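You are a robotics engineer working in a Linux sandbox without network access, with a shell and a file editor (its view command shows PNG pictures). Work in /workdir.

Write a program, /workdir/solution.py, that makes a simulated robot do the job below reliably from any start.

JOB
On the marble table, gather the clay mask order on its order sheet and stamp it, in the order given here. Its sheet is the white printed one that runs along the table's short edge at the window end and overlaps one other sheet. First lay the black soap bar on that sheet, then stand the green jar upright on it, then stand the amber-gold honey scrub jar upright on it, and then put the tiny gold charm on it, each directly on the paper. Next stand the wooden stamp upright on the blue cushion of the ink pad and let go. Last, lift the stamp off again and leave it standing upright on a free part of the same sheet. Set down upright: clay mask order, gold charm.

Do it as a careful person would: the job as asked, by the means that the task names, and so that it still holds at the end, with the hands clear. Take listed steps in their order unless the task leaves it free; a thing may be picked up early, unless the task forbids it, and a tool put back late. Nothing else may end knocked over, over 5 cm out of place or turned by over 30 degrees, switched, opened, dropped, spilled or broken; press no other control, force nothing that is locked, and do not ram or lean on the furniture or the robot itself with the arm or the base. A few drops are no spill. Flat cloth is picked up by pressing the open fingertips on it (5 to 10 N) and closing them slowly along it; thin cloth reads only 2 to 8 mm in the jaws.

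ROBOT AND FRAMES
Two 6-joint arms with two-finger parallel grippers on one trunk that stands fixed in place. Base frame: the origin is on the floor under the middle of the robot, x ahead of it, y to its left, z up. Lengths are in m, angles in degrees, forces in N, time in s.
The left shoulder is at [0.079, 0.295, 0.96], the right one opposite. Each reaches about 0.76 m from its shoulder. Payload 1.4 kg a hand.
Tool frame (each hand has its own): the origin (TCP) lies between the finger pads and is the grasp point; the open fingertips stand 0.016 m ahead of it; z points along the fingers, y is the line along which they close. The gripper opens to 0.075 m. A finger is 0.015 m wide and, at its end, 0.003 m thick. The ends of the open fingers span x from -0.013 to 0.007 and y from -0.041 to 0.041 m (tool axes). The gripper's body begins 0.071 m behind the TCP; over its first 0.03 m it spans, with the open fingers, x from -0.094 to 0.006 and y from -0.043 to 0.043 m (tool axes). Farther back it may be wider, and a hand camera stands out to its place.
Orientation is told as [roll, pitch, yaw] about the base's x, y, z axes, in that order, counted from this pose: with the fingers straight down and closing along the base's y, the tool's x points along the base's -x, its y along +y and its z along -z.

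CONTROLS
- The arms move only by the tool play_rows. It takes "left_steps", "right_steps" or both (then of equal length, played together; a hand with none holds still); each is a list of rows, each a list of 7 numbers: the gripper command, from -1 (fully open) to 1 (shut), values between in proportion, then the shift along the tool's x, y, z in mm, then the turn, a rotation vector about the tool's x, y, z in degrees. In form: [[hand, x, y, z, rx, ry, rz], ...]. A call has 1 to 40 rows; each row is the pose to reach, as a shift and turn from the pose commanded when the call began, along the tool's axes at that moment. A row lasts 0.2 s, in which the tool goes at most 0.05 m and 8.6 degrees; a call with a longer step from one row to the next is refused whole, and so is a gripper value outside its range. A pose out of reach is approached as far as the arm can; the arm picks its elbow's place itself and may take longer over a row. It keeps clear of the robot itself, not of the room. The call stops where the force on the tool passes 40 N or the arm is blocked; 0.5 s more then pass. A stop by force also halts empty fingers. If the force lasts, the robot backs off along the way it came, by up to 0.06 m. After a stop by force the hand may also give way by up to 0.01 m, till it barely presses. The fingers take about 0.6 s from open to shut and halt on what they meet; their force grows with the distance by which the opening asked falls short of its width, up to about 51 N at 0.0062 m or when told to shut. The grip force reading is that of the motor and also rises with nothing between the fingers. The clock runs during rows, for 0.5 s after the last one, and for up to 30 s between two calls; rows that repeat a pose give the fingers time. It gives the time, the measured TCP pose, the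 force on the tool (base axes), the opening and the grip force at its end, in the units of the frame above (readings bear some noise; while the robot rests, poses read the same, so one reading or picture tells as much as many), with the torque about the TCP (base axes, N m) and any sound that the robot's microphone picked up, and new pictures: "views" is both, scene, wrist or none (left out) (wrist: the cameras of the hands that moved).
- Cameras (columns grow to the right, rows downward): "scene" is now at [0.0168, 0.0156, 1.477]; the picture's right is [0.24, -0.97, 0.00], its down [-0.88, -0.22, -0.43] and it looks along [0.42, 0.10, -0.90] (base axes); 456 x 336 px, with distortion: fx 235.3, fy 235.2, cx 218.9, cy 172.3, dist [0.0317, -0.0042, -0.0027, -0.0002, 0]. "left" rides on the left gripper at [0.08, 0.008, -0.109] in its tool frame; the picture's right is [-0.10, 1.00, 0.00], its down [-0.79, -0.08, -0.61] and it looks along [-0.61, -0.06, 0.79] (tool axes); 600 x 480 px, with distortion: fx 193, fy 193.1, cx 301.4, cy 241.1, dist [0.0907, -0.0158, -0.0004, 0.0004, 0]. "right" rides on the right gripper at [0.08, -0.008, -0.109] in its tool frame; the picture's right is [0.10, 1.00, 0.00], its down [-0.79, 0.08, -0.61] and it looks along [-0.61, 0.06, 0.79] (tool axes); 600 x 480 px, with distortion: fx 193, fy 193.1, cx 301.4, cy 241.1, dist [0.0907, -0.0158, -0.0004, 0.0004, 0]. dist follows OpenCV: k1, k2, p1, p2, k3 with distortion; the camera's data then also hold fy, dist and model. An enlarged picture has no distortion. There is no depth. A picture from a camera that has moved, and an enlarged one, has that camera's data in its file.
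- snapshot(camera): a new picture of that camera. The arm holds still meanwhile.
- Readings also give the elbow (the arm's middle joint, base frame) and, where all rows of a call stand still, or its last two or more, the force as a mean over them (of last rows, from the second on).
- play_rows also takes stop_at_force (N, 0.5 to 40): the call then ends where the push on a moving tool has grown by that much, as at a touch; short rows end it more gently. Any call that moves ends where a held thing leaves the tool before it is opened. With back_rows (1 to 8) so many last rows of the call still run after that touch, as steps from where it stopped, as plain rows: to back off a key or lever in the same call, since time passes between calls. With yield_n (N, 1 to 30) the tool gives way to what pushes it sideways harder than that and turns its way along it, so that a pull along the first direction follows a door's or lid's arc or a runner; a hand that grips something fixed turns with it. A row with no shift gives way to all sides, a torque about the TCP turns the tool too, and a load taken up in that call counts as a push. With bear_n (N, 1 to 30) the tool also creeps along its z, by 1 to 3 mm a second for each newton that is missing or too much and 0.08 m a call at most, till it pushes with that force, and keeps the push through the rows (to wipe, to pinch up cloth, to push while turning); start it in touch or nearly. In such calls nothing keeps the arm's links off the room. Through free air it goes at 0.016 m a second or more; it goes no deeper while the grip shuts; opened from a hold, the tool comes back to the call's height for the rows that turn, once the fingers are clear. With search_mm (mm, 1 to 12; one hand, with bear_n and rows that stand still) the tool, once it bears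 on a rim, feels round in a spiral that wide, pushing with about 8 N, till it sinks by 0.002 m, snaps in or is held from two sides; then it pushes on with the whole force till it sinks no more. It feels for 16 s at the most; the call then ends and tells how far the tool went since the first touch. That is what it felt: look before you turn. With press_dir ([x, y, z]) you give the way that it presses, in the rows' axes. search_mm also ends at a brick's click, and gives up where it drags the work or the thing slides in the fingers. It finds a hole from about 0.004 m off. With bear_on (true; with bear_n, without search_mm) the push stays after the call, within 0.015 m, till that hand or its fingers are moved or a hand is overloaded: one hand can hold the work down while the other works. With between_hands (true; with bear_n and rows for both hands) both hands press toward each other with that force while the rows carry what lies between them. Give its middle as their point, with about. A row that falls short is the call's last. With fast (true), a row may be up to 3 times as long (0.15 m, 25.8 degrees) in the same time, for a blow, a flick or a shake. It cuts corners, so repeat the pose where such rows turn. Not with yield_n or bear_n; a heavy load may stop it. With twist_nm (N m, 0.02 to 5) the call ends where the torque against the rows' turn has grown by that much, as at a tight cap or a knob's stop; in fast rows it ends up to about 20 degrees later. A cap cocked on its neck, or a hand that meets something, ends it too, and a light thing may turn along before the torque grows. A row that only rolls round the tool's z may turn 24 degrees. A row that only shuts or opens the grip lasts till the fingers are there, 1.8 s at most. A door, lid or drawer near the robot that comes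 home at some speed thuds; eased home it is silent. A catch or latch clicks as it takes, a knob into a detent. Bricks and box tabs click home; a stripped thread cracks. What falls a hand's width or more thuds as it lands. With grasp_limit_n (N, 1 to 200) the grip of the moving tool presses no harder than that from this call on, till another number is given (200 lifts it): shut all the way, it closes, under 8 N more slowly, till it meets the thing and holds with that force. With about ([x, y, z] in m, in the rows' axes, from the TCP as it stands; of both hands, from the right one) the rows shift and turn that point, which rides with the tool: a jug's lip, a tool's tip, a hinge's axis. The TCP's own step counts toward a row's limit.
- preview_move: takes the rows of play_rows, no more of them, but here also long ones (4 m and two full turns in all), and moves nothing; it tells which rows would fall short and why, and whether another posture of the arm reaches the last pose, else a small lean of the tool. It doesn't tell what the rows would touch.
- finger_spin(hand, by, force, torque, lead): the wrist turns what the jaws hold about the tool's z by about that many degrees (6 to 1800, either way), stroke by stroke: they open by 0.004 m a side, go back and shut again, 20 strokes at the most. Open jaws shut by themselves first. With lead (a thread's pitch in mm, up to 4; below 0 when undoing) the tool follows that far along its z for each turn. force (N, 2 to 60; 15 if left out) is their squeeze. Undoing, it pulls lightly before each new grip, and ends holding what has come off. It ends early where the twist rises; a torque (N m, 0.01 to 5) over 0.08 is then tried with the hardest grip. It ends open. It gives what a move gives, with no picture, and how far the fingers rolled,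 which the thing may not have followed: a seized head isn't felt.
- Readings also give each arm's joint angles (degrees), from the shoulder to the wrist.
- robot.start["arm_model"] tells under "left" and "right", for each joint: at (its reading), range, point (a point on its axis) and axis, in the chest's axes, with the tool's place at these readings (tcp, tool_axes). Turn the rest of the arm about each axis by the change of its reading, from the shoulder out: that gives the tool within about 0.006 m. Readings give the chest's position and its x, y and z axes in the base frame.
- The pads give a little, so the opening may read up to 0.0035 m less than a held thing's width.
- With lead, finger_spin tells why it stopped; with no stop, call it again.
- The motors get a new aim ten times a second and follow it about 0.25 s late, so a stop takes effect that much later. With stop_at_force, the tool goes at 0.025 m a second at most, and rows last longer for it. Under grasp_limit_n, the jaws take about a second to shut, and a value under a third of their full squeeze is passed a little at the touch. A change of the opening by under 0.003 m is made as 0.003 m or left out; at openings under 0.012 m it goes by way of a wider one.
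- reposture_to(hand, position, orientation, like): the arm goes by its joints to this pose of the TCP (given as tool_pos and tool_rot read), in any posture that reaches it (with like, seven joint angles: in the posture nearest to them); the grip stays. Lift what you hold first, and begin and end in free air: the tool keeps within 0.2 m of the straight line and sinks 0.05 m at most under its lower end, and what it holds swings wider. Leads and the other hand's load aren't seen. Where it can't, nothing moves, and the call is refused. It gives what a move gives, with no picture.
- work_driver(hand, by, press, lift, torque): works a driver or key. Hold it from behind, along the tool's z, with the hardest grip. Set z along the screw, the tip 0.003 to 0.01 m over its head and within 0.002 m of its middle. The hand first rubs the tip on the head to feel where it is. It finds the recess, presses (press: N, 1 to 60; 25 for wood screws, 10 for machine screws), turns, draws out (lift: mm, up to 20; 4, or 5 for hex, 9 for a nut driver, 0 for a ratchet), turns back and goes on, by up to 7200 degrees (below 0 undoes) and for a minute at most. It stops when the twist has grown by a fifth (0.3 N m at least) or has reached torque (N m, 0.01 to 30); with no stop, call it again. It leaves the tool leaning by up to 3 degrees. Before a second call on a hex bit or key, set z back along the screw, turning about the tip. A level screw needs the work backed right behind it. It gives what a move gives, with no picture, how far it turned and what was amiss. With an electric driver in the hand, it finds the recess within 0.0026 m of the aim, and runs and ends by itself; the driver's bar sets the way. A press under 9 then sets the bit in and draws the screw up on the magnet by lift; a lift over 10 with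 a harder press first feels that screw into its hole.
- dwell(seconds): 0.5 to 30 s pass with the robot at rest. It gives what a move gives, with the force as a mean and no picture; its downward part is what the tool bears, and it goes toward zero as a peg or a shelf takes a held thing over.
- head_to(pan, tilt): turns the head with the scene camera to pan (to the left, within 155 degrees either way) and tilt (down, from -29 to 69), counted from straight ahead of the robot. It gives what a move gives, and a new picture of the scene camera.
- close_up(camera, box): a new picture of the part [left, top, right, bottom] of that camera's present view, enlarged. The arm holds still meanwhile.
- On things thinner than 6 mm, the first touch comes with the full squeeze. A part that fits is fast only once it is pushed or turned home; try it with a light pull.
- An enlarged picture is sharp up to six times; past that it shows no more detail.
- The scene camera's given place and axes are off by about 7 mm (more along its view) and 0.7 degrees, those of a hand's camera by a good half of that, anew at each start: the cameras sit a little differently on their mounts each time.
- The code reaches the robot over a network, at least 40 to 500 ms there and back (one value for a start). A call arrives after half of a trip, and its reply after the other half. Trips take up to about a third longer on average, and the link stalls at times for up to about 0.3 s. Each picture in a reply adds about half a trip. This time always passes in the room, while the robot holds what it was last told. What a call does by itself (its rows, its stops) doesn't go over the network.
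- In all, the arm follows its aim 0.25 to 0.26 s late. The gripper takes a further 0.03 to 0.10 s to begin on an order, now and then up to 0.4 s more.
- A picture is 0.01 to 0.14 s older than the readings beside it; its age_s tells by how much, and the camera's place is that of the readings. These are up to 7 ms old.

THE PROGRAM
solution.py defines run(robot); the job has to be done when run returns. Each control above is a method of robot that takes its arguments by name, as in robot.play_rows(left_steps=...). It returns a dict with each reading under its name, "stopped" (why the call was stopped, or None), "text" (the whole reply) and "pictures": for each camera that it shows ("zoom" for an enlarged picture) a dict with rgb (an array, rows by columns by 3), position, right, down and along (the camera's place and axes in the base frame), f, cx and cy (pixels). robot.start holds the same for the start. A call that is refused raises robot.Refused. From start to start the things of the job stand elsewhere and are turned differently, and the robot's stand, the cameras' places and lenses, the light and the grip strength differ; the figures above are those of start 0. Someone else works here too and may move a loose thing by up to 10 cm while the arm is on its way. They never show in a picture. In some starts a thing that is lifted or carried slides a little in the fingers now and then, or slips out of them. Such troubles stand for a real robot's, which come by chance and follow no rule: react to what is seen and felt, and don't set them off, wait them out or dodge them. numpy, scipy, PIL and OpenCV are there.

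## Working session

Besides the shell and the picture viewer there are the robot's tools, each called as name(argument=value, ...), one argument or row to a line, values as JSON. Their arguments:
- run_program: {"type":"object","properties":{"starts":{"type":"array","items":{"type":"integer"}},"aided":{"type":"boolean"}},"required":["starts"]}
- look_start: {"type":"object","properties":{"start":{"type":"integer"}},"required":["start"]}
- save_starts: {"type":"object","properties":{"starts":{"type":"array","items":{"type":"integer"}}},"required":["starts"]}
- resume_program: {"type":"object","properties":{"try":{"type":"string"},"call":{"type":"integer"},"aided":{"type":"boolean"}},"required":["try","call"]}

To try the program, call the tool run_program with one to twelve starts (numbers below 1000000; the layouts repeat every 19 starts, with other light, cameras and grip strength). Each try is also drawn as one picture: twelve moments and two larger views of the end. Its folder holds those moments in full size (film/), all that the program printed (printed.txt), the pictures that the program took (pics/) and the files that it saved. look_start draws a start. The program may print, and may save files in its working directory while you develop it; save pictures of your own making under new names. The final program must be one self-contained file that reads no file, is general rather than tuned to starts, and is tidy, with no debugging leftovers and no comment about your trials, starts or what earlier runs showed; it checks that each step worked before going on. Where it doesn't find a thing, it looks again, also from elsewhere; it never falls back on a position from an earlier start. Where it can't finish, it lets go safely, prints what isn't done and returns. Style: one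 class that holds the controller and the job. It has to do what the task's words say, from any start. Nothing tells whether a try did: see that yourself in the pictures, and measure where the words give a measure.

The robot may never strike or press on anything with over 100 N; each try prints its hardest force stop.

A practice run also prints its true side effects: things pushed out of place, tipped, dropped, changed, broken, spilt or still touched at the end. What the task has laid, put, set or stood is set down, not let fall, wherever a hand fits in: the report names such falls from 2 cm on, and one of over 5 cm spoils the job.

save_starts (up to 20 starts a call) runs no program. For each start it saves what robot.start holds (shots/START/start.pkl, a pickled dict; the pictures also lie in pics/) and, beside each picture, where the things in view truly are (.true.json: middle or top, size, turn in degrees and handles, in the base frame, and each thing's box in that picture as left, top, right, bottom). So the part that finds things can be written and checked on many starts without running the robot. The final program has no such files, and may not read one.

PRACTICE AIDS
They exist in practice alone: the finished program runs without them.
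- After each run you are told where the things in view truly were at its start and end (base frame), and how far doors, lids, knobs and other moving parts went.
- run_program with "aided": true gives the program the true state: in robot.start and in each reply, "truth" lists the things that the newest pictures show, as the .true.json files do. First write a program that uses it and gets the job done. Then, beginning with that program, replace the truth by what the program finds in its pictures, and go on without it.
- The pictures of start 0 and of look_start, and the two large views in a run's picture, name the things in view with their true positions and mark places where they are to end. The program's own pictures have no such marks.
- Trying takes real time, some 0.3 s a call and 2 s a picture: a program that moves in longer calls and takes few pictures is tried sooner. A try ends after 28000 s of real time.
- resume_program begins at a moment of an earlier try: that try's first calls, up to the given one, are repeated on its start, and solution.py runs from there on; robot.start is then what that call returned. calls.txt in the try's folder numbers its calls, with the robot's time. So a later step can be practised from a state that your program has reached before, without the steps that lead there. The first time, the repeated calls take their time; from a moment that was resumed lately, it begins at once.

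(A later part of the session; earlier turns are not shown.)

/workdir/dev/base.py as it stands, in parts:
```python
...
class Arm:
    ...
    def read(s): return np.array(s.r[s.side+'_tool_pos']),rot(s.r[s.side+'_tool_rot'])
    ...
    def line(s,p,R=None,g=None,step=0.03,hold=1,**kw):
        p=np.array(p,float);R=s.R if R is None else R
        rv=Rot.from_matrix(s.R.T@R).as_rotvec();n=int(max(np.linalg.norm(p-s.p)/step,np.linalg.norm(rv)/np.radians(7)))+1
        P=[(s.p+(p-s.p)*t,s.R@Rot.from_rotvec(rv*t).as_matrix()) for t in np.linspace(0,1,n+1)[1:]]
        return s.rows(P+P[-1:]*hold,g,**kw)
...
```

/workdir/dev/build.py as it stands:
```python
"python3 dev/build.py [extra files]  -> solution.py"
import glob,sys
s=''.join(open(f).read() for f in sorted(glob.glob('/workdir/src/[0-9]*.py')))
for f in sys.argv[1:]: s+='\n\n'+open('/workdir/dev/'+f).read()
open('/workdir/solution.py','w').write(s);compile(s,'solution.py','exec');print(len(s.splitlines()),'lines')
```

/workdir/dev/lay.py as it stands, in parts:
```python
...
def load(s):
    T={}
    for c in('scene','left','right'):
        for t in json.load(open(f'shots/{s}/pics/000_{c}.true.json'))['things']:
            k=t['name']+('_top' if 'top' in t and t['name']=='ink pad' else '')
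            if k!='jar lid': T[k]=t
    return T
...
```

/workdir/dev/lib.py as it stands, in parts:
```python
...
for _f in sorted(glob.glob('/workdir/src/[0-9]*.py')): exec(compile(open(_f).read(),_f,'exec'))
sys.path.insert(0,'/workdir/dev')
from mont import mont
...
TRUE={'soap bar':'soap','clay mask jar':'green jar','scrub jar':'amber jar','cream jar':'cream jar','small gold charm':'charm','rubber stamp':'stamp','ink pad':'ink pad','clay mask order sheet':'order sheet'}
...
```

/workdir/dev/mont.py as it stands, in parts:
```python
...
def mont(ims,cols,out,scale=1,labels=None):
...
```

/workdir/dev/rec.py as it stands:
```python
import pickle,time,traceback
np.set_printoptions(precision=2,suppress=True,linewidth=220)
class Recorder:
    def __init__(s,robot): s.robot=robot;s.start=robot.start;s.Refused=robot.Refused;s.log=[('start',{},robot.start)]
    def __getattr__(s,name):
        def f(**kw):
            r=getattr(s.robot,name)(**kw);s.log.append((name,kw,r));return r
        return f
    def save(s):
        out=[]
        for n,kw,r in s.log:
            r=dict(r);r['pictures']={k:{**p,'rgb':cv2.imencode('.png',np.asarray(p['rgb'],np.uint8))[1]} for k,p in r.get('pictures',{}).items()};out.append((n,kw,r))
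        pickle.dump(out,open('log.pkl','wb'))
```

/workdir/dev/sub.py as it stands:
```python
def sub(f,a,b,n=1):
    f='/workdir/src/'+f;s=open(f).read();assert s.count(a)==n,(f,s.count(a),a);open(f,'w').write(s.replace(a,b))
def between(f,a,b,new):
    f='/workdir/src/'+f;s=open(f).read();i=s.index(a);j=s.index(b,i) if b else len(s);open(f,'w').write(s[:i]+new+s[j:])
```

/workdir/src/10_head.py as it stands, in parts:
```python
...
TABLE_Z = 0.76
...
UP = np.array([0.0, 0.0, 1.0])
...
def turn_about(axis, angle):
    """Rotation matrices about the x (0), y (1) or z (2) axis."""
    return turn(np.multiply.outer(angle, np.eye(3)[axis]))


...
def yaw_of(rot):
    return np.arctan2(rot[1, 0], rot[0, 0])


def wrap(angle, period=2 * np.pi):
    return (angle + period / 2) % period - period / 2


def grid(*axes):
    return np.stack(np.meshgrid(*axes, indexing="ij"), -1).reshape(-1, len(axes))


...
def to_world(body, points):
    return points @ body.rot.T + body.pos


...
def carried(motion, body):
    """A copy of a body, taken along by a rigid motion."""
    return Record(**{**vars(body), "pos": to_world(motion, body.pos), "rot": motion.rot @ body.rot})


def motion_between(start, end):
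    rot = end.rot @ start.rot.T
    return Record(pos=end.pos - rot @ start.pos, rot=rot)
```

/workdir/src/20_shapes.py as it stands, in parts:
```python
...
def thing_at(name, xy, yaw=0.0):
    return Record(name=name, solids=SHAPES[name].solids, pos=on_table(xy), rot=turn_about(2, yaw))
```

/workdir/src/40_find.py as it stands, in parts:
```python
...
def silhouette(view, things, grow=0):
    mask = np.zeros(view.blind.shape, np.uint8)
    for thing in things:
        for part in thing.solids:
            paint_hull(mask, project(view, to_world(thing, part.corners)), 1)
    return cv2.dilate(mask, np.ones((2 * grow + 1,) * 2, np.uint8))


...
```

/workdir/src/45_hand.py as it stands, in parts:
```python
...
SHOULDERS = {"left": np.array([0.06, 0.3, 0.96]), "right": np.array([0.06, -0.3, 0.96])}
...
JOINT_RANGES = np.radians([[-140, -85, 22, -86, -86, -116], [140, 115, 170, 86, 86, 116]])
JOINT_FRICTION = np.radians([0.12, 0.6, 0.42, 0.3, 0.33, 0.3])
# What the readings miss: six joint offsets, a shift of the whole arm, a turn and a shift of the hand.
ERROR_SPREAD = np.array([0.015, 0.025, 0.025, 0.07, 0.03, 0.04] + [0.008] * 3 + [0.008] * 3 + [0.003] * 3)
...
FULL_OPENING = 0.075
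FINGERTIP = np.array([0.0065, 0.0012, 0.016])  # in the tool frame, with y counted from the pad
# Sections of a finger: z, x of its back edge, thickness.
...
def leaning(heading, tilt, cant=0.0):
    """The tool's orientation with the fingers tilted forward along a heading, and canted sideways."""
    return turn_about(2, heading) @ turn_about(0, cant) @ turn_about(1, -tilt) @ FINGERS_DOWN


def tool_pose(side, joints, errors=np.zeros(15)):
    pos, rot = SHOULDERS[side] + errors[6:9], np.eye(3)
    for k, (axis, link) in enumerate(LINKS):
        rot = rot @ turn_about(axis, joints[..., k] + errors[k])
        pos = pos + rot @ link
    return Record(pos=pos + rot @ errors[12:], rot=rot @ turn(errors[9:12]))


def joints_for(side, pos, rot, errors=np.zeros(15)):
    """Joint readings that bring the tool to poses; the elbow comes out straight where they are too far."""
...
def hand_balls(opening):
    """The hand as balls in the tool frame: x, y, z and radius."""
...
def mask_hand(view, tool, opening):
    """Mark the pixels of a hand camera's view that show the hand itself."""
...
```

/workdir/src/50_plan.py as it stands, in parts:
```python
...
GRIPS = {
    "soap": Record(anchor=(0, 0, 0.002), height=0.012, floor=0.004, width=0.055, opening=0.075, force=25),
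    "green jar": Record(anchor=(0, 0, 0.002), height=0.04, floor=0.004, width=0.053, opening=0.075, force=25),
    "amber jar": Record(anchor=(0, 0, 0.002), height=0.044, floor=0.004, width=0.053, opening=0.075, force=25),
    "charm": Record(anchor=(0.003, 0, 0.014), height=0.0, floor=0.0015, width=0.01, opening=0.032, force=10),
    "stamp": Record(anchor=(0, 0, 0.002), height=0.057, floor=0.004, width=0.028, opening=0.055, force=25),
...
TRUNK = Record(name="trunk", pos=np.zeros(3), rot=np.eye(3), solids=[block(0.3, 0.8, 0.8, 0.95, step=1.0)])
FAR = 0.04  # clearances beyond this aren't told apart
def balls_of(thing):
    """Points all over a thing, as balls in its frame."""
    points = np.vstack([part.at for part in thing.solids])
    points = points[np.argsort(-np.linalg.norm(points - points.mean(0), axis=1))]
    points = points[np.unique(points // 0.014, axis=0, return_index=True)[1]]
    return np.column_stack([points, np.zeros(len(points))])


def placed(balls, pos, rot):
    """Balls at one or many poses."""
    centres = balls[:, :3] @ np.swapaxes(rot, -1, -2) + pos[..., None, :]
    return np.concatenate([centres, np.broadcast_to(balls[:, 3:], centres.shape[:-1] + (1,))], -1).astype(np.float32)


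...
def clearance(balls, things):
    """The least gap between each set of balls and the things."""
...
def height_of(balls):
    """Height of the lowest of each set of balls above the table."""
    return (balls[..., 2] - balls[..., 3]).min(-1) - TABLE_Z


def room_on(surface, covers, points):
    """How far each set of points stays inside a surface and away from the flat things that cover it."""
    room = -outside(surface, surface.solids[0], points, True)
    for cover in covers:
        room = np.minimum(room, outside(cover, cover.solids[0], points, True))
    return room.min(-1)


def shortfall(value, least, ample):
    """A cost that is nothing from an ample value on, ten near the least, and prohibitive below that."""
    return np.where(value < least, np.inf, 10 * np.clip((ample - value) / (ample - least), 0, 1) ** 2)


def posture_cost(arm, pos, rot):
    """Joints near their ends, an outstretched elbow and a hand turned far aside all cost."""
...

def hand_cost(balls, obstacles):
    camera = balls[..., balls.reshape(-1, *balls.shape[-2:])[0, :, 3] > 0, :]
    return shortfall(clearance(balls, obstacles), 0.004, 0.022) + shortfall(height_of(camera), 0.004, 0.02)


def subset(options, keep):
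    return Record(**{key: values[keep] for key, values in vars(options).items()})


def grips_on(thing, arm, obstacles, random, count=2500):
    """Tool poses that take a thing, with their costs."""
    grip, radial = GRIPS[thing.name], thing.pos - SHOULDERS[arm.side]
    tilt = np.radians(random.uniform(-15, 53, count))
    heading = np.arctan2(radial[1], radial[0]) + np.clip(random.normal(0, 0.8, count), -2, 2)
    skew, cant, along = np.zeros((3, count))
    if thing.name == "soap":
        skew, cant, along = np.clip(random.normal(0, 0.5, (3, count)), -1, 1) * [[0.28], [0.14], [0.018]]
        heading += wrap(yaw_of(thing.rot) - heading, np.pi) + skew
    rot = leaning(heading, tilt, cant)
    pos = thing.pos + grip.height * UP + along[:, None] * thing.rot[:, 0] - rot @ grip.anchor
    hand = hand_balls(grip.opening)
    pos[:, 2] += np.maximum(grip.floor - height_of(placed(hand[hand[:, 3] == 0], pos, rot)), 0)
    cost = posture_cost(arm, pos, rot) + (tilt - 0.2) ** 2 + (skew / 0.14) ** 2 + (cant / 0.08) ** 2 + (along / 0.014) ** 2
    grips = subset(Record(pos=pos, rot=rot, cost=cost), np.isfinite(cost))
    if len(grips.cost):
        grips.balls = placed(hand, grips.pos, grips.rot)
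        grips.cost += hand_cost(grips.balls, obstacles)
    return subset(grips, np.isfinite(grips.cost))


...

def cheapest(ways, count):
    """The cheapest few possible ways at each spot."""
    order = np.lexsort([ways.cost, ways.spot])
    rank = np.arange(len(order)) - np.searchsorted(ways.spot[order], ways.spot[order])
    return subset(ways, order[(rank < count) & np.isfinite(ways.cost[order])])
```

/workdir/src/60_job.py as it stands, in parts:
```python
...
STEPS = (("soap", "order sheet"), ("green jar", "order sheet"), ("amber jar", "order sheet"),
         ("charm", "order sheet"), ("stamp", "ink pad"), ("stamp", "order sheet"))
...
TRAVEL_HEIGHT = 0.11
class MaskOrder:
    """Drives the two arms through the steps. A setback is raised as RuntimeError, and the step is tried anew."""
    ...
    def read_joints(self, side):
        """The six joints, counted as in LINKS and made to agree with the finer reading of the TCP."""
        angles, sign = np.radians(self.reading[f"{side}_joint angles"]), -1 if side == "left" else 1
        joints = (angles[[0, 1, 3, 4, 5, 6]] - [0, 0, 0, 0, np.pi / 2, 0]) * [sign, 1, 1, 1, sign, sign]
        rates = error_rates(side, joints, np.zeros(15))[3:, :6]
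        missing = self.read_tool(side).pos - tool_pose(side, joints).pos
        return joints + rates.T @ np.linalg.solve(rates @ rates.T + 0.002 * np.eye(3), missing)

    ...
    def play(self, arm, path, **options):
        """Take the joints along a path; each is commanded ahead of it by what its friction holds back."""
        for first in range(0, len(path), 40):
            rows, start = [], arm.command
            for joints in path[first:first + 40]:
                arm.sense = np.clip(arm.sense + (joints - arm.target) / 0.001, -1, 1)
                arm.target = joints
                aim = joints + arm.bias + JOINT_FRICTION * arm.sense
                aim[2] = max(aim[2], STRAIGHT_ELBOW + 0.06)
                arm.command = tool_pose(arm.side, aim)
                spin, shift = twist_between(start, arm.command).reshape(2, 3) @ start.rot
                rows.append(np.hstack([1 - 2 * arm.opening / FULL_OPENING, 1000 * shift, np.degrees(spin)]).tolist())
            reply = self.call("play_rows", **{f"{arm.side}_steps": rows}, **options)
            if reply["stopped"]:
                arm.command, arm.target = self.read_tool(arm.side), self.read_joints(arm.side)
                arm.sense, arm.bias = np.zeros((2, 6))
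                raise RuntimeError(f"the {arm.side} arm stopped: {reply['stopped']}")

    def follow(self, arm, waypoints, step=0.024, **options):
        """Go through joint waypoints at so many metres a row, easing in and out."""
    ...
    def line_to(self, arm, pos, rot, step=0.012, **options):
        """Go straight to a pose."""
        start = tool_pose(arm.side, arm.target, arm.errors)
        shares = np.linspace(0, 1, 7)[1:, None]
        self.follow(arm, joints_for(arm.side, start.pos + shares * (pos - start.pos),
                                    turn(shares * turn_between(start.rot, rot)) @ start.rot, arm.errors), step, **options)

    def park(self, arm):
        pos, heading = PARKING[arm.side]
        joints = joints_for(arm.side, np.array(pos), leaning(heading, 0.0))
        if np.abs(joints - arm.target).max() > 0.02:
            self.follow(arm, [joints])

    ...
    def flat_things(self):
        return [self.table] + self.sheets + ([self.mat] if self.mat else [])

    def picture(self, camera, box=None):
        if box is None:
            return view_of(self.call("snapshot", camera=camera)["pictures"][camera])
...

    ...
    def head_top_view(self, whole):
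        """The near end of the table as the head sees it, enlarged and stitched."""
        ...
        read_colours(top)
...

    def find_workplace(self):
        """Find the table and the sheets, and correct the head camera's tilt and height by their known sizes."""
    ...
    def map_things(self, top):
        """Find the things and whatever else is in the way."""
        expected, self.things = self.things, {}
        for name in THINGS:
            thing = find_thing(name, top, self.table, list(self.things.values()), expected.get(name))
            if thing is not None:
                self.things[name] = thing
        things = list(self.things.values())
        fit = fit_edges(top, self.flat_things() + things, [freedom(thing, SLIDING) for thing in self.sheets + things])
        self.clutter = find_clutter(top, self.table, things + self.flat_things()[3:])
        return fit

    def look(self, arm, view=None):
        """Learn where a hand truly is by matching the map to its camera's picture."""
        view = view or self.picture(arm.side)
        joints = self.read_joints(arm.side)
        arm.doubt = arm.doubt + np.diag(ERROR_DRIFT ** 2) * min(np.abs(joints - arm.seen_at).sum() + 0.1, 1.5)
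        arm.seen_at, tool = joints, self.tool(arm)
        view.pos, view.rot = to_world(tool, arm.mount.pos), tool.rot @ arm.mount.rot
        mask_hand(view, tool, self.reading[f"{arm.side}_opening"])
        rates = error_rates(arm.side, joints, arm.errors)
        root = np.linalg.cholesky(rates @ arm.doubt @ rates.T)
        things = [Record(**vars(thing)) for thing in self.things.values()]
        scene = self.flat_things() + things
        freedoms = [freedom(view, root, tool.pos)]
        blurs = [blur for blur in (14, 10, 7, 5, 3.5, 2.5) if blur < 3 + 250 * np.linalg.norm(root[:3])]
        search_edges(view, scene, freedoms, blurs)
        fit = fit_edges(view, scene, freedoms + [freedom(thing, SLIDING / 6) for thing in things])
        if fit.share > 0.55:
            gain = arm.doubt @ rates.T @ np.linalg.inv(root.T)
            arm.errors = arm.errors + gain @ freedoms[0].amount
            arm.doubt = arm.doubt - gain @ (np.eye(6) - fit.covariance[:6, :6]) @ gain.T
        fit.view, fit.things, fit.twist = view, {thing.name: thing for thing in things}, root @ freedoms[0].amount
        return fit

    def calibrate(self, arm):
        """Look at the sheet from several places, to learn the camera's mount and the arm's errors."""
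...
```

```bash
cd /workdir && python3 - <<'EOF'
import sys;sys.path.insert(0,'/workdir/dev')
from sub import *
sub('45_hand.py','FINGERTIP = np.array([0.0065, 0.0012, 0.016])  # in the tool frame, with y counted from the pad','FINGERTIP = np.array([0.0065, 0.0017, 0.0141])  # the tip of its silhouette in the tool frame, with y counted from the pad')
sub('45_hand.py','''JOINT_FRICTION = np.radians([0.12, 0.6, 0.42, 0.3, 0.33, 0.3])
''','''# How far friction leaves each joint behind its command: at half a metre of reach, and per metre more.
FRICTION = np.radians([[0.09, 0.75, 0.5, 0.33, 0.35, 0.28], [0.0, 1.8, 1.0, 0.0, 0.0, 0.0]])
''')
sub('60_job.py','''                aim = joints + arm.bias + JOINT_FRICTION * arm.sense
''','''                reach = np.linalg.norm((arm.command.pos - SHOULDERS[arm.side])[:2])
                aim = joints + arm.bias + arm.sense * (FRICTION[0] + (reach - 0.5) * FRICTION[1])
''')
between('50_plan.py','def hand_cost(','def subset(','''def hand_cost(hand, pos, rot, obstacles):
    """The cost of the hand's nearness to things, and of its camera's nearness to the table."""
    balls = placed(hand, pos, rot)
    return (shortfall(clearance(balls, obstacles), 0.004, 0.022)
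            + shortfall(height_of(balls[:, hand[:, 3] > 0]), 0.003, 0.018))


''')
between('50_plan.py','def grips_on(',None,'''def cheapest(ways, count):
    """The cheapest few possible ways at each spot."""
    order = np.lexsort([ways.cost, ways.spot])
    rank = np.arange(len(order)) - np.searchsorted(ways.spot[order], ways.spot[order])
    return subset(ways, order[(rank < count) & np.isfinite(ways.cost[order])])


def grips_on(thing, arm, obstacles, random, count=2500):
    """Tool poses that take a thing, with their costs."""
    grip, radial = GRIPS[thing.name], thing.pos - SHOULDERS[arm.side]
    tilt = np.radians(random.uniform(-15, 53, count))
    heading = np.arctan2(radial[1], radial[0]) + np.clip(random.normal(0, 0.8, count), -2, 2)
    skew, cant, along = np.zeros((3, count))
    if thing.name == "soap":
        skew, cant, along = np.clip(random.normal(0, 0.5, (3, count)), -1, 1) * [[0.28], [0.14], [0.018]]
        heading += wrap(yaw_of(thing.rot) - heading, np.pi) + skew
    rot = leaning(heading, tilt, cant)
    pos = thing.pos + grip.height * UP + along[:, None] * thing.rot[:, 0] - rot @ grip.anchor
    hand = hand_balls(grip.opening)
    pos[:, 2] += np.maximum(grip.floor - height_of(placed(hand[hand[:, 3] == 0], pos, rot)), 0)
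    cost = (posture_cost(arm, pos, rot) + (tilt - 0.2) ** 2
            + (skew / 0.14) ** 2 + (cant / 0.08) ** 2 + (along / 0.014) ** 2)
    grips = subset(Record(pos=pos, rot=rot, cost=cost), np.isfinite(cost))
    grips.cost += hand_cost(hand, grips.pos, grips.rot, obstacles)
    return subset(grips, np.isfinite(grips.cost))


def transfers(thing, arm, grips, surface, covers, obstacles, random, count=15000):
    """Ways to set a thing, taken by one of some grips, down on a surface; the cheapest few at each spot."""
    corners = surface.solids[0].corners
    spots = grid(*[np.arange(-(n // 0.012), n // 0.012 + 1) * 0.012 for n in corners.max(0)[:2]], [corners[:, 2].max()])
    spots = to_world(surface, spots)
    spots = spots[room_on(surface, covers, spots[:, None]) > 0.018]
    odds = np.exp(-(grips.cost - grips.cost.min()) / 2)
    grip, spot = random.choice(len(odds), count, p=odds / odds.sum()), random.integers(len(spots), size=count)
    spin = random.uniform(-1, 1, count) * random.choice([0.5, 2.0], count)
    swing = turn_about(2, spin)
    ways = Record(spot=spot, place=spots[spot], yaw=yaw_of(thing.rot) + spin, side=np.full(count, arm.side, object),
                  grip_pos=grips.pos[grip], grip_rot=grips.rot[grip], rot=swing @ grips.rot[grip],
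                  pos=spots[spot] + np.einsum("nij,nj->ni", swing, grips.pos[grip] - thing.pos))
    ways.cost = (grips.cost[grip] + posture_cost(arm, ways.pos, ways.rot) + 0.3 * spin ** 2
                 + 3 * np.linalg.norm(ways.place - thing.pos, axis=1))
    ways = subset(ways, np.isfinite(ways.cost))
    ways.balls = placed(balls_of(thing), ways.place, turn_about(2, ways.yaw))
    ways.cost += shortfall(room_on(surface, covers, ways.balls[..., :3]), 0.003, 0.022)
    ways = cheapest(ways, 20)
    hand = hand_balls(GRIPS[thing.name].opening)
    others = [other for other in obstacles if other is not surface]
    ways.cost += hand_cost(hand, ways.pos, ways.rot, obstacles) + shortfall(clearance(ways.balls, others), 0.004, 0.022)
    ways = cheapest(ways, 4)
    ways.balls = np.concatenate([ways.balls, placed(hand, ways.pos, ways.rot),
                                 placed(hand, ways.grip_pos, ways.grip_rot)], axis=1)
    return ways


def set_down_as(name, way):
    thing = thing_at(name, way.place, way.yaw)
    thing.pos = way.place.copy()
    return thing


def best_first_way(names, choices, width=16):
    """Of the ways for each of some steps, the first one of the sequence that crowds its things least."""
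    plans = [Record(cost=0.0, things={}, first=None)]
    for name, ways in zip(names, choices):
        gaps, grown = {}, []
        for plan in plans:
            others = [thing for thing in plan.things.values() if thing.name != name]
            for thing in others:
                if id(thing) not in gaps:
                    gaps[id(thing)] = clearance(ways.balls, [thing])
            gap = np.min([gaps[id(thing)] for thing in others] + [np.full(len(ways.cost), FAR)], axis=0)
            cost = plan.cost + ways.cost + np.minimum(shortfall(gap, 0.004, 0.022), 40)
            for _ in range(6):
                way = subset(ways, cost.argmin())
                grown.append(Record(cost=cost.min(), first=plan.first or way,
                                    things={**plan.things, name: set_down_as(name, way)}))
                cost[np.linalg.norm(ways.place - way.place, axis=1) < 0.02] += 1000
        plans = sorted(grown, key=lambda plan: plan.cost)[:width]
    return plans[0].first
''')
sub('60_job.py','''    def park(self, arm):
''','''    def descend(self, arm, pos, rot, heights):
        """Sink toward a pose by stages in free air, making up at each for what the arm lagged at the last."""
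        for height in heights:
            joints = self.read_joints(arm.side)
            arm.bias, arm.target = np.clip(arm.bias + arm.target - joints, -0.03, 0.03), joints
            self.line_to(arm, pos + height * UP, rot, 0.008)

    def travel(self, arm, pos, rot, balls, obstacles, margin):
        """Rise no higher than it takes to pass everything by a margin, and cross to above a pose."""
        start = tool_pose(arm.side, arm.target, arm.errors)
        ends = [(start.pos, start.rot), (pos, rot)]
        for level in np.arange(margin, 0.2, 0.008):
            raised = [p + max(level - height_of(placed(balls, p, r)), 0) * UP for p, r in ends]
            path = np.linspace(*[joints_for(arm.side, p, r, arm.errors) for p, (_, r) in zip(raised, ends)], 30)
            swept = placed(balls, **vars(tool_pose(arm.side, path, arm.errors)))
            others = [thing for thing in obstacles
                      if clearance(swept, [thing]).min() < min(margin, clearance(swept[[0, -1]], [thing]).min() - 0.004)]
            if not others and height_of(swept).min() > margin - 0.006:
                break
        if raised[0][2] > start.pos[2] + 0.001:
            self.line_to(arm, raised[0], start.rot)
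        self.follow(arm, path[-1:], 0.016 if arm.held else 0.024)

    def set_opening(self, arm, opening, **options):
        arm.opening = opening
        self.play(arm, [arm.target] * 3, **options)
        return self.reading[f"{arm.side}_opening"]

    def park(self, arm):
''')
s=open('/workdir/src/60_job.py').read()
s+='''
    def survey(self):
        self.map_things(self.head_top_view(self.picture("scene")))

    # ------------------------------------------------------------ the job

    def obstacles(self, things):
        return [TRUNK] + self.clutter + list(things.values())

    def surface(self, name):
        """A surface to set things on, and the flat things that cover parts of it."""
        return (self.sheets[0], self.flat_things()[2:]) if name == "order sheet" else (self.things[name], [])

    def plan(self, steps):
        """The way to do the first of some steps that leaves most room for the others."""
        things, names, choices = dict(self.things), [], []
        for name, onto in steps:
            found = []
            if name in things and (onto in self.things or onto == "order sheet"):
                thing = things.pop(name)
                for arm in self.arms:
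                    grips = grips_on(thing, arm, self.obstacles(things), self.random)
                    if len(grips.cost):
                        found.append(transfers(thing, arm, grips, *self.surface(onto), self.obstacles(things), self.random))
            if any(len(ways.cost) for ways in found):
                ways = Record(**{key: np.concatenate([vars(ways)[key] for ways in found]) for key in vars(found[0])})
                names.append(name)
                choices.append(subset(ways, ways.cost < ways.cost.min() + 15))
                if onto == "ink pad":
                    things[name] = set_down_as(name, subset(ways, ways.cost.argmin()))
            elif not names:
                return None
        return best_first_way(names, choices)

    def take(self, arm, name, way):
        """Grip a thing, looking on the way down whether it is still where it was."""
        grip, thing = GRIPS[name], self.things[name]
        offset, rot = way.grip_pos - thing.pos, way.grip_rot
        hand = hand_balls(grip.opening)
        arm.opening = grip.opening
        above = (TRAVEL_HEIGHT - height_of(placed(hand, way.grip_pos, rot))) * UP
        self.travel(arm, way.grip_pos + above, rot, hand, self.obstacles(self.things), 0.02)
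        top = max(to_world(thing, part.corners)[:, 2].max() for part in thing.solids)
        hover = top - TABLE_Z + 0.012 - height_of(placed(hand[hand[:, 3] == 0], way.grip_pos, rot))
        for heights in ([hover], [0.006, 0.002, 0.0] if name == "charm" else [0.005, 0.0]):
            fit = self.look(arm)
            self.note("look", arm, fit, name)
            if fit.support[name] < 0.4:
                raise RuntimeError(f"the {name} is not where it was")
            thing = self.things[name] = fit.things[name]
            self.descend(arm, thing.pos + offset, rot, heights)
        self.note("at", arm, thing.pos + offset, name)
        width = self.set_opening(arm, 0.0, grasp_limit_n=grip.force)
        self.note("grip", arm, thing.pos + offset, name)
        if not grip.width - 0.006 < width < grip.width + 0.012:
            raise RuntimeError(f"the fingers shut to {1000 * width:.0f} mm on the {name}")
        tool = self.tool(arm)
        arm.held = carried(motion_between(tool, Record(pos=np.zeros(3), rot=np.eye(3))), self.things.pop(name))

    def touch_down(self, arm, pos, rot):
        """Sink till the load holds the hand back, then stop pressing."""
        for depth in np.arange(0.004, 0.025, 0.004):
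            self.line_to(arm, pos - depth * UP, rot, 0.004)
            self.note("touch", arm, pos, depth)
            if self.tool(arm).pos[2] > pos[2] - depth + 0.004:
                break
        arm.target = self.read_joints(arm.side)

    def put(self, arm, way):
        """Carry the held thing to its place, set it down, let go and rise."""
        name = arm.held.name
        balls = np.vstack([hand_balls(GRIPS[name].width), placed(balls_of(arm.held), arm.held.pos, arm.held.rot)])
        self.travel(arm, way.pos, way.rot, balls, self.obstacles(self.things), 0.02)
        self.note("look", arm, self.look(arm), name)
        goal = set_down_as(name, way)
        pos = goal.pos - way.rot @ arm.held.pos
        self.descend(arm, pos, way.rot, [0.012, 0.006])
        self.touch_down(arm, pos, way.rot)
        self.note("down", arm, pos, name)
        thing = carried(self.tool(arm), arm.held)
        goal.pos[:2] = thing.pos[:2]
        self.things[name], arm.held = goal, None
        self.set_opening(arm, GRIPS[name].opening)
        self.note("open", arm, pos, name)
        self.withdraw(arm)

    def withdraw(self, arm):
        """Rise straight up out of the things."""
        tool = self.tool(arm)
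        rise = TRAVEL_HEIGHT - height_of(placed(hand_balls(arm.opening), tool.pos, tool.rot))
        if rise > 0.005:
            self.line_to(arm, tool.pos + rise * UP, tool.rot)

    def note(self, *what):
        pass

    def run(self):
        for arm in self.arms:
            self.park(arm)
        self.map_things(self.find_workplace())
        for arm in self.arms:
            self.calibrate(arm)
        for index, (name, onto) in enumerate(STEPS):
            for attempt in range(3):
                way = self.plan(STEPS[index:])
                if way is None:
                    print("no way for", name)
                    break
                arm = next(arm for arm in self.arms if arm.side == way.side)
                self.note("plan", arm, way, name)
                try:
                    self.take(arm, name, way)
                    self.put(arm, way)
                    done = True
                except RuntimeError as setback:
                    print(setback)
                    arm.held, done = None, False
                    self.set_opening(arm, GRIPS[name].opening)
                    self.withdraw(arm)
                self.park(arm)
                self.survey()
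                if done:
                    break


def run(robot):
    MaskOrder(robot).run()
'''
open('/workdir/src/60_job.py','w').write(s)
sub('60_job.py','''        mask_hand(view, tool, self.reading[f"{arm.side}_opening"])
''','''        mask_hand(view, tool, self.reading[f"{arm.side}_opening"])
        if arm.held:
            view.blind |= silhouette(view, [carried(tool, arm.held)], 8)
''')
EOF
cat > dev/t10.py <<'EOF'
exec(open('/workdir/dev/lib.py').read())
from lay import load
np.set_printoptions(precision=3)
def world(s):
    "map of layout s from the truth, with the flat things of a surveyed map"
    T=load(s);M=pickle.load(open('dev/map_008_start19.pkl','rb'))
    c=np.array(T['clay mask order sheet']['own_corners']);d=c[0]-c[1]
    sh=thing_at('order sheet',c.mean(0),np.arctan2(d[1],d[0]));mo=motion_between(M['sheets'][0],sh)
    J=MaskOrder.__new__(MaskOrder);J.__dict__.update(M)
    J.table=carried(mo,M['table']);J.mat=carried(mo,M['mat']);J.sheets=[carried(mo,x) for x in M['sheets']];J.clutter=[carried(mo,x) for x in M['clutter']]
    J.things={k:carried(mo,x) for k,x in M['things'].items()}
    J.things['charm']=thing_at('charm',to_world(sh,np.array([-0.14,-0.16,0])))
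    for k,n in TRUE.items():
        if k=='ink pad':
            t=T['ink pad_top'];d=np.array(T[k]['centre'])-t['top'];J.things[n]=thing_at(n,t['top'],np.arctan2(d[1],d[0])-np.pi/2)
        elif k in T and 'sheet' not in k: J.things[n]=thing_at(n,T[k]['centre'],np.radians(T[k]['yaw']))
    return J
def describe(way):
    z=way.grip_rot[:,2];return f"{way.side[0]} c{way.cost:.0f} t{np.degrees(np.arccos(-z[2])):.0f}"
def sketch(J,ways):
    im=np.full((420,480,3),255,np.uint8);P=lambda p:np.stack([230-p[...,1]*560,480-p[...,0]*560],-1).astype(np.int32)
    for t in J.flat_things()+J.clutter+list(J.things.values()):
        for part in t.solids[:2]: cv2.polylines(im,[cv2.convexHull(P(to_world(t,part.corners)))],True,{'green jar':(0,160,0),'amber jar':(0,140,255),'charm':(0,0,255),'stamp':(0,60,130),'soap':(0,0,0),'order sheet':(255,0,0)}.get(t.name,(170,170,170)),1,cv2.LINE_AA)
    for w in ways:
        for p,r in((w.pos,w.rot),(w.grip_pos,w.grip_rot)): cv2.line(im,P(p).tolist(),P(p+r@[.085,0,-.117]).tolist(),(255,0,255) if w.side=='left' else (200,200,0),1,cv2.LINE_AA)
    return im
if __name__=='__main__':
  ims=[];S=[int(a) for a in sys.argv[2:]]
  for s in S:
    J=world(s);out=[];ways=[];t0=time.time()
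    for i,(n,o) in enumerate(STEPS):
        w=J.plan(STEPS[i:])
        if w is None: out.append(n+' NONE');continue
        J.things[n]=set_down_as(n,w);out.append(describe(w));ways.append(w)
    print(s,round(time.time()-t0),' | '.join(out),flush=True);ims.append(sketch(J,ways))
  mont(ims,4,sys.argv[1],1,S)
EOF
export OMP_NUM_THREADS=1 OPENBLAS_NUM_THREADS=1; (python3 dev/t10.py v/a.png 0 1 2 3 7 8 11 12 & python3 dev/t10.py v/b.png 13 14 15 16 17 18 5 6; wait)
```

```text
0 9 r c3 t47 | l c0 t19 | l c1 t12 | r c1 t40 | l c3 t14 | l c1 t20
13 9 r c10 t48 | l c0 t32 | l c1 t24 | r c1 t22 | l c1 t13 | l c1 t11
1 6 r c6 t48 | l c1 t41 | l c1 t32 | r c1 t33 | l c2 t40 | l c1 t32
14 6 r c3 t44 | l c1 t39 | l c1 t25 | r c1 t29 | l c12 t28 | r c3 t31
15 6 r c7 t48 | l c1 t44 | l c1 t38 | r c1 t29 | l c1 t7 | l c1 t29
2 7 r c29 t53 | l c0 t29 | l c1 t22 | r c1 t34 | l c2 t8 | l c1 t17
3 6 r c4 t48 | l c1 t41 | l c1 t29 | r c1 t40 | l c1 t15 | l c1 t23
16 7 r c4 t42 | l c0 t33 | l c1 t21 | r c1 t28 | l c2 t5 | l c1 t28
7 5 r c3 t47 | r c1 t50 | l c1 t47 | l c1 t38 | l c2 t38 | l c2 t38
17 8 r c5 t48 | l c0 t26 | l c1 t21 | l c1 t42 | l c1 t1 | r c1 t31
8 7 r c14 t53 | l c0 t29 | l c1 t23 | r c1 t37 | l c2 t8 | l c0 t13
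18 5 r c3 t46 | r c1 t48 | l c1 t52 | l c1 t45 | l c3 t50 | l c3 t32
11 4 r c8 t40 | l c1 t37 | l c1 t50 | l c1 t43 | l c2 t39 | l c1 t42
5 8 r c2 t35 | l c0 t30 | l c1 t15 | r c1 t23 | l c2 t2 | r c1 t36
12 8 r c9 t50 | l c0 t34 | l c1 t24 | r c1 t37 | l c2 t11 | l c1 t17
6 7 r c2 t40 | l c0 t34 | l c1 t19 | r c0 t41 | l c2 t38 | r c1 t42
```

View /workdir/v/a.png

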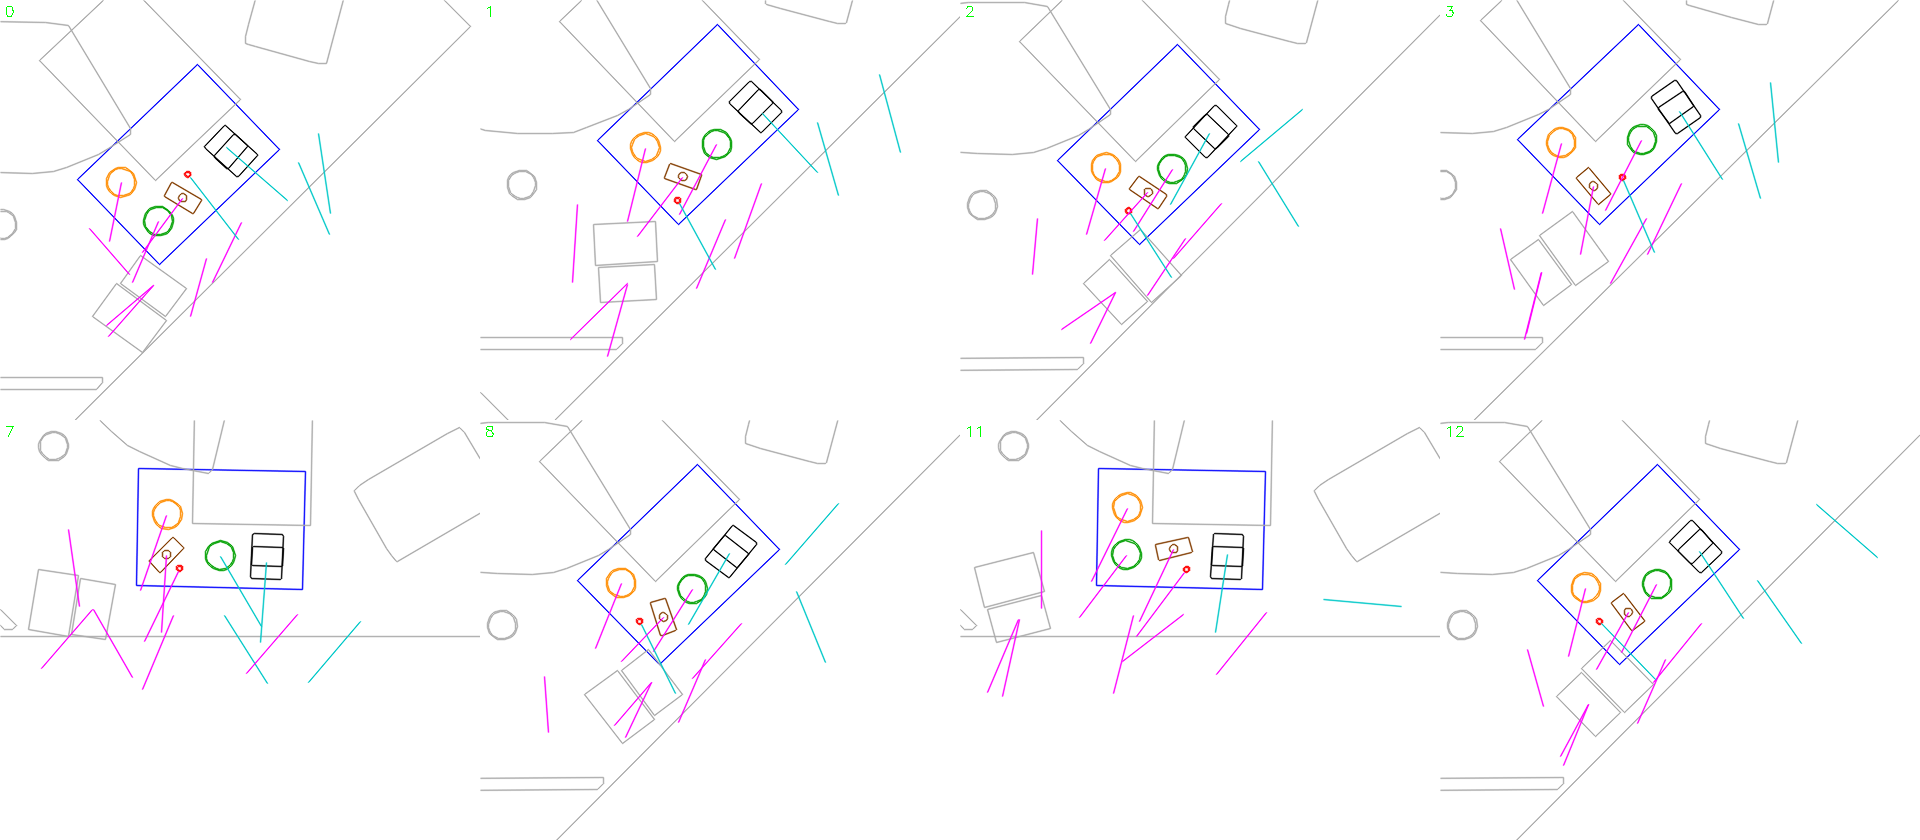

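```bash
cd /workdir && python3 - <<'EOF'
import sys;sys.path.insert(0,'/workdir/dev')
from sub import *
sub('60_job.py','things + self.flat_things()[3:])','[TRUNK] + things + self.flat_things()[3:])')
EOF
cat > dev/dbg.py <<'EOF'
import sys
SHOTS=True
class Debug(MaskOrder):
    lines=[]
    def say(s,*a): s.lines.append(f"[{len(s.robot.log)-1}] "+' '.join(str(x) for x in a))
    def note(s,tag,arm,x,name):
        R=s.reading;d=arm.side
        if tag=='plan':
            z=x.grip_rot[:,2];s.say('PLAN',name,d,'cost',round(float(x.cost),1),'tilt',round(np.degrees(np.arccos(-z[2]))),'to',x.place[:2]*1000)
        elif tag=='look':
            s.say(' look',round(x.share,2),np.degrees(x.twist[:3]),x.twist[3:]*1000,{k[:5]:(round(float(v),1),x.points[k]) for k,v in x.support.items() if x.points[k]},(x.things[name].pos-s.things[name].pos)[:2]*1000 if name in s.things else '')
        else:
            s.say(' ',tag,name,(s.tool(arm).pos-x)*1000,'F',R[d+'_force'],'w',R[d+'_opening'],R[d+'_grip_force'])
            if SHOTS and tag in('at','grip','down','open'): s.robot.close_up(camera=d,box=[200,160,400,320])
def run(robot):
    robot=Recorder(robot);J=Debug(robot)
    try: J.run()
    except Exception: traceback.print_exc(file=sys.stdout)
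    robot.save();open('notes.txt','w').write('\n'.join(J.lines)+'\n')
EOF
python3 dev/build.py rec.py dbg.py
```

```text
1268 lines
```

run_program(
  starts=[19,24],
  aided=true,
)

```text
start 19: the program ran to its end; ended at 249 s after 114 calls; force stops 0; side effects: none; picture: runs/010_start19/film.png
truly, at the start (base frame, m): soap bar middle [0.608, -0.16, 0.772], turned -173.0 degrees; clay mask order sheet middle [0.563, 0.092, 0.76], its own corners [[0.536, 0.271, 0.76], [0.385, 0.126, 0.76], [0.591, -0.088, 0.76], [0.742, 0.058, 0.76]], 100% lying open; clay mask jar middle [0.46, -0.021, 0.784], turned -135.0 degrees; scrub jar middle [0.396, 0.042, 0.786], turned -135.0 degrees; small gold charm middle [0.663, -0.045, 0.769], turned -175.0 degrees; rubber stamp middle [0.45, 0.252, 0.798], turned -35.0 degrees; ink pad top [0.347, 0.137, 0.774], turned 53.0 degrees; ink pad middle [0.318, 0.158, 0.768], turned 53.0 degrees; jar lid middle [0.396, 0.042, 0.809], turned -135.0 degrees; jar lid middle [0.46, -0.021, 0.805], turned -135.0 degrees; jar lid middle [0.456, 0.407, 0.807], turned -120.0 degrees; cream jar middle [0.456, 0.407, 0.785], turned -120.0 degrees
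truly, at the end (base frame, m): soap bar middle [0.598, -0.009, 0.772], turned -141.0 degrees; clay mask order sheet middle [0.564, 0.092, 0.76], its own corners [[0.535, 0.271, 0.76], [0.385, 0.124, 0.76], [0.594, -0.088, 0.76], [0.743, 0.06, 0.76]], 100% lying open; clay mask jar middle [0.538, 0.048, 0.785], turned -136.0 degrees; scrub jar middle [0.531, 0.194, 0.787], turned -121.0 degrees; small gold charm middle [0.663, -0.045, 0.769], turned -175.0 degrees; rubber stamp middle [0.45, 0.252, 0.798], turned -35.0 degrees; ink pad top [0.347, 0.137, 0.774], turned 53.0 degrees; jar lid middle [0.538, 0.048, 0.805], turned -136.0 degrees; packed mailer middle [0.855, -0.125, 0.782], turned -135.0 degrees; bath salts order sheet middle [0.715, 0.16, 0.76], its own corners [[0.68, -0.018, 0.76], [0.894, 0.188, 0.76], [0.749, 0.339, 0.76], [0.535, 0.133, 0.76]], 100% lying open; jar lid middle [0.531, 0.194, 0.809], turned -121.0 degrees; jar lid middle [0.456, 0.407, 0.807], turned -120.0 degrees; cream jar middle [0.456, 0.407, 0.785], turned -120.0 degrees; ink pad middle [0.318, 0.158, 0.768], turned 53.0 degrees; packed mailer middle [1.004, 0.125, 0.803], turned -135.0 degrees
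the charm is not where it was
Traceback (most recent call last):
  File "solution.py", line 1266, in run
    try: J.run()
         ~~~~~^^
  File "solution.py", line 1217, in run
    self.take(arm, name, way)
    ~~~~~~~~~^^^^^^^^^^^^^^^^
  File "solution.py", line 1156, in take
    self.descend(arm, thing.pos + offset, rot, heights)
    ~~~~~~~~~~~~^^^^^^^^^^^^^^^^^^^^^^^^^^^^^^^^^^^^^^^
  File "solution.py", line 971, in descend
    self.line_to(arm, pos + height * UP, rot, 0.008)
    ~~~~~~~~~~~~^^^^^^^^^^^^^^^^^^^^^^^^^^^^^^^^^^^^
  File "solution.py", line 963, in line_to
    self.follow(arm, joints_for(arm.side, start.pos + shares * (pos - start.pos),
    ~~~~~~~~~~~^^^^^^^^^^^^^^^^^^^^^^^^^^^^^^^^^^^^^^^^^^^^^^^^^^^^^^^^^^^^^^^^^^
  File "solution.py", line 957, in follow
    self.play(arm, np.transpose([np.interp(marks, rows, column) for column in fine.T]), **options)
    ~~~~~~~~~^^^^^^^^^^^^^^^^^^^^^^^^^^^^^^^^^^^^^^^^^^^^^^^^^^^^^^^^^^^^^^^^^^^^^^^^^^^^^^^^^^^^^
  File "solution.py", line 941, in play
    reply = self.call("play_rows", **{f"{arm.side}_steps": rows}, **options)
  File "solution.py", line 900, in call
    reply = getattr(self.robot, control)(**arguments)
  File "solution.py", line 1241, in f
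    r=getattr(s.robot,name)(**kw);s.log.append((name,kw,r));return r
Refused: row 1 steps farther than a row can; nothing moved

start 24: the program ran to its end; ended at 272 s after 154 calls; force stops 0; side effects: stamp tipped; ink pad tipped; ink pad on the floor; ink pad was pushed out of place; stamp is still touched; stamp was dropped, not set down; picture: runs/010_start24/film.png
truly, at the start (base frame, m): soap bar middle [0.66, -0.247, 0.772], turned -30.0 degrees; clay mask order sheet middle [0.563, 0.021, 0.76], its own corners [[0.536, 0.201, 0.76], [0.385, 0.055, 0.76], [0.591, -0.159, 0.76], [0.742, -0.013, 0.76]], 100% lying open; clay mask jar middle [0.46, -0.092, 0.784], turned -135.0 degrees; scrub jar middle [0.396, -0.028, 0.786], turned -135.0 degrees; small gold charm middle [0.539, -0.172, 0.769], turned 177.0 degrees; rubber stamp middle [0.469, 0.21, 0.798], turned -58.0 degrees; ink pad top [0.286, 0.047, 0.774], turned -45.0 degrees; ink pad middle [0.312, 0.073, 0.768], turned -45.0 degrees; jar lid middle [0.396, -0.028, 0.809], turned -135.0 degrees; jar lid middle [0.46, -0.092, 0.805], turned -135.0 degrees; jar lid middle [0.456, 0.336, 0.807], turned -120.0 degrees; cream jar middle [0.456, 0.336, 0.785], turned -120.0 degrees
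truly, at the end (base frame, m): soap bar middle [0.59, -0.072, 0.772], turned 46.0 degrees; clay mask order sheet middle [0.563, 0.021, 0.76], its own corners [[0.536, 0.201, 0.76], [0.385, 0.055, 0.76], [0.591, -0.159, 0.76], [0.742, -0.013, 0.76]], 100% lying open; clay mask jar middle [0.532, -0.015, 0.785], turned -131.0 degrees; scrub jar middle [0.521, 0.115, 0.787], turned -119.0 degrees; small gold charm middle [0.492, 0.067, 0.77], turned -172.0 degrees; rubber stamp middle [0.165, -0.056, 0.06], turned -48.0 degrees; ink pad top [0.296, -0.057, 0.002], turned 8.0 degrees; jar lid middle [0.456, 0.336, 0.807], turned -120.0 degrees; cream jar middle [0.456, 0.336, 0.785], turned -120.0 degrees
no way for stamp
```

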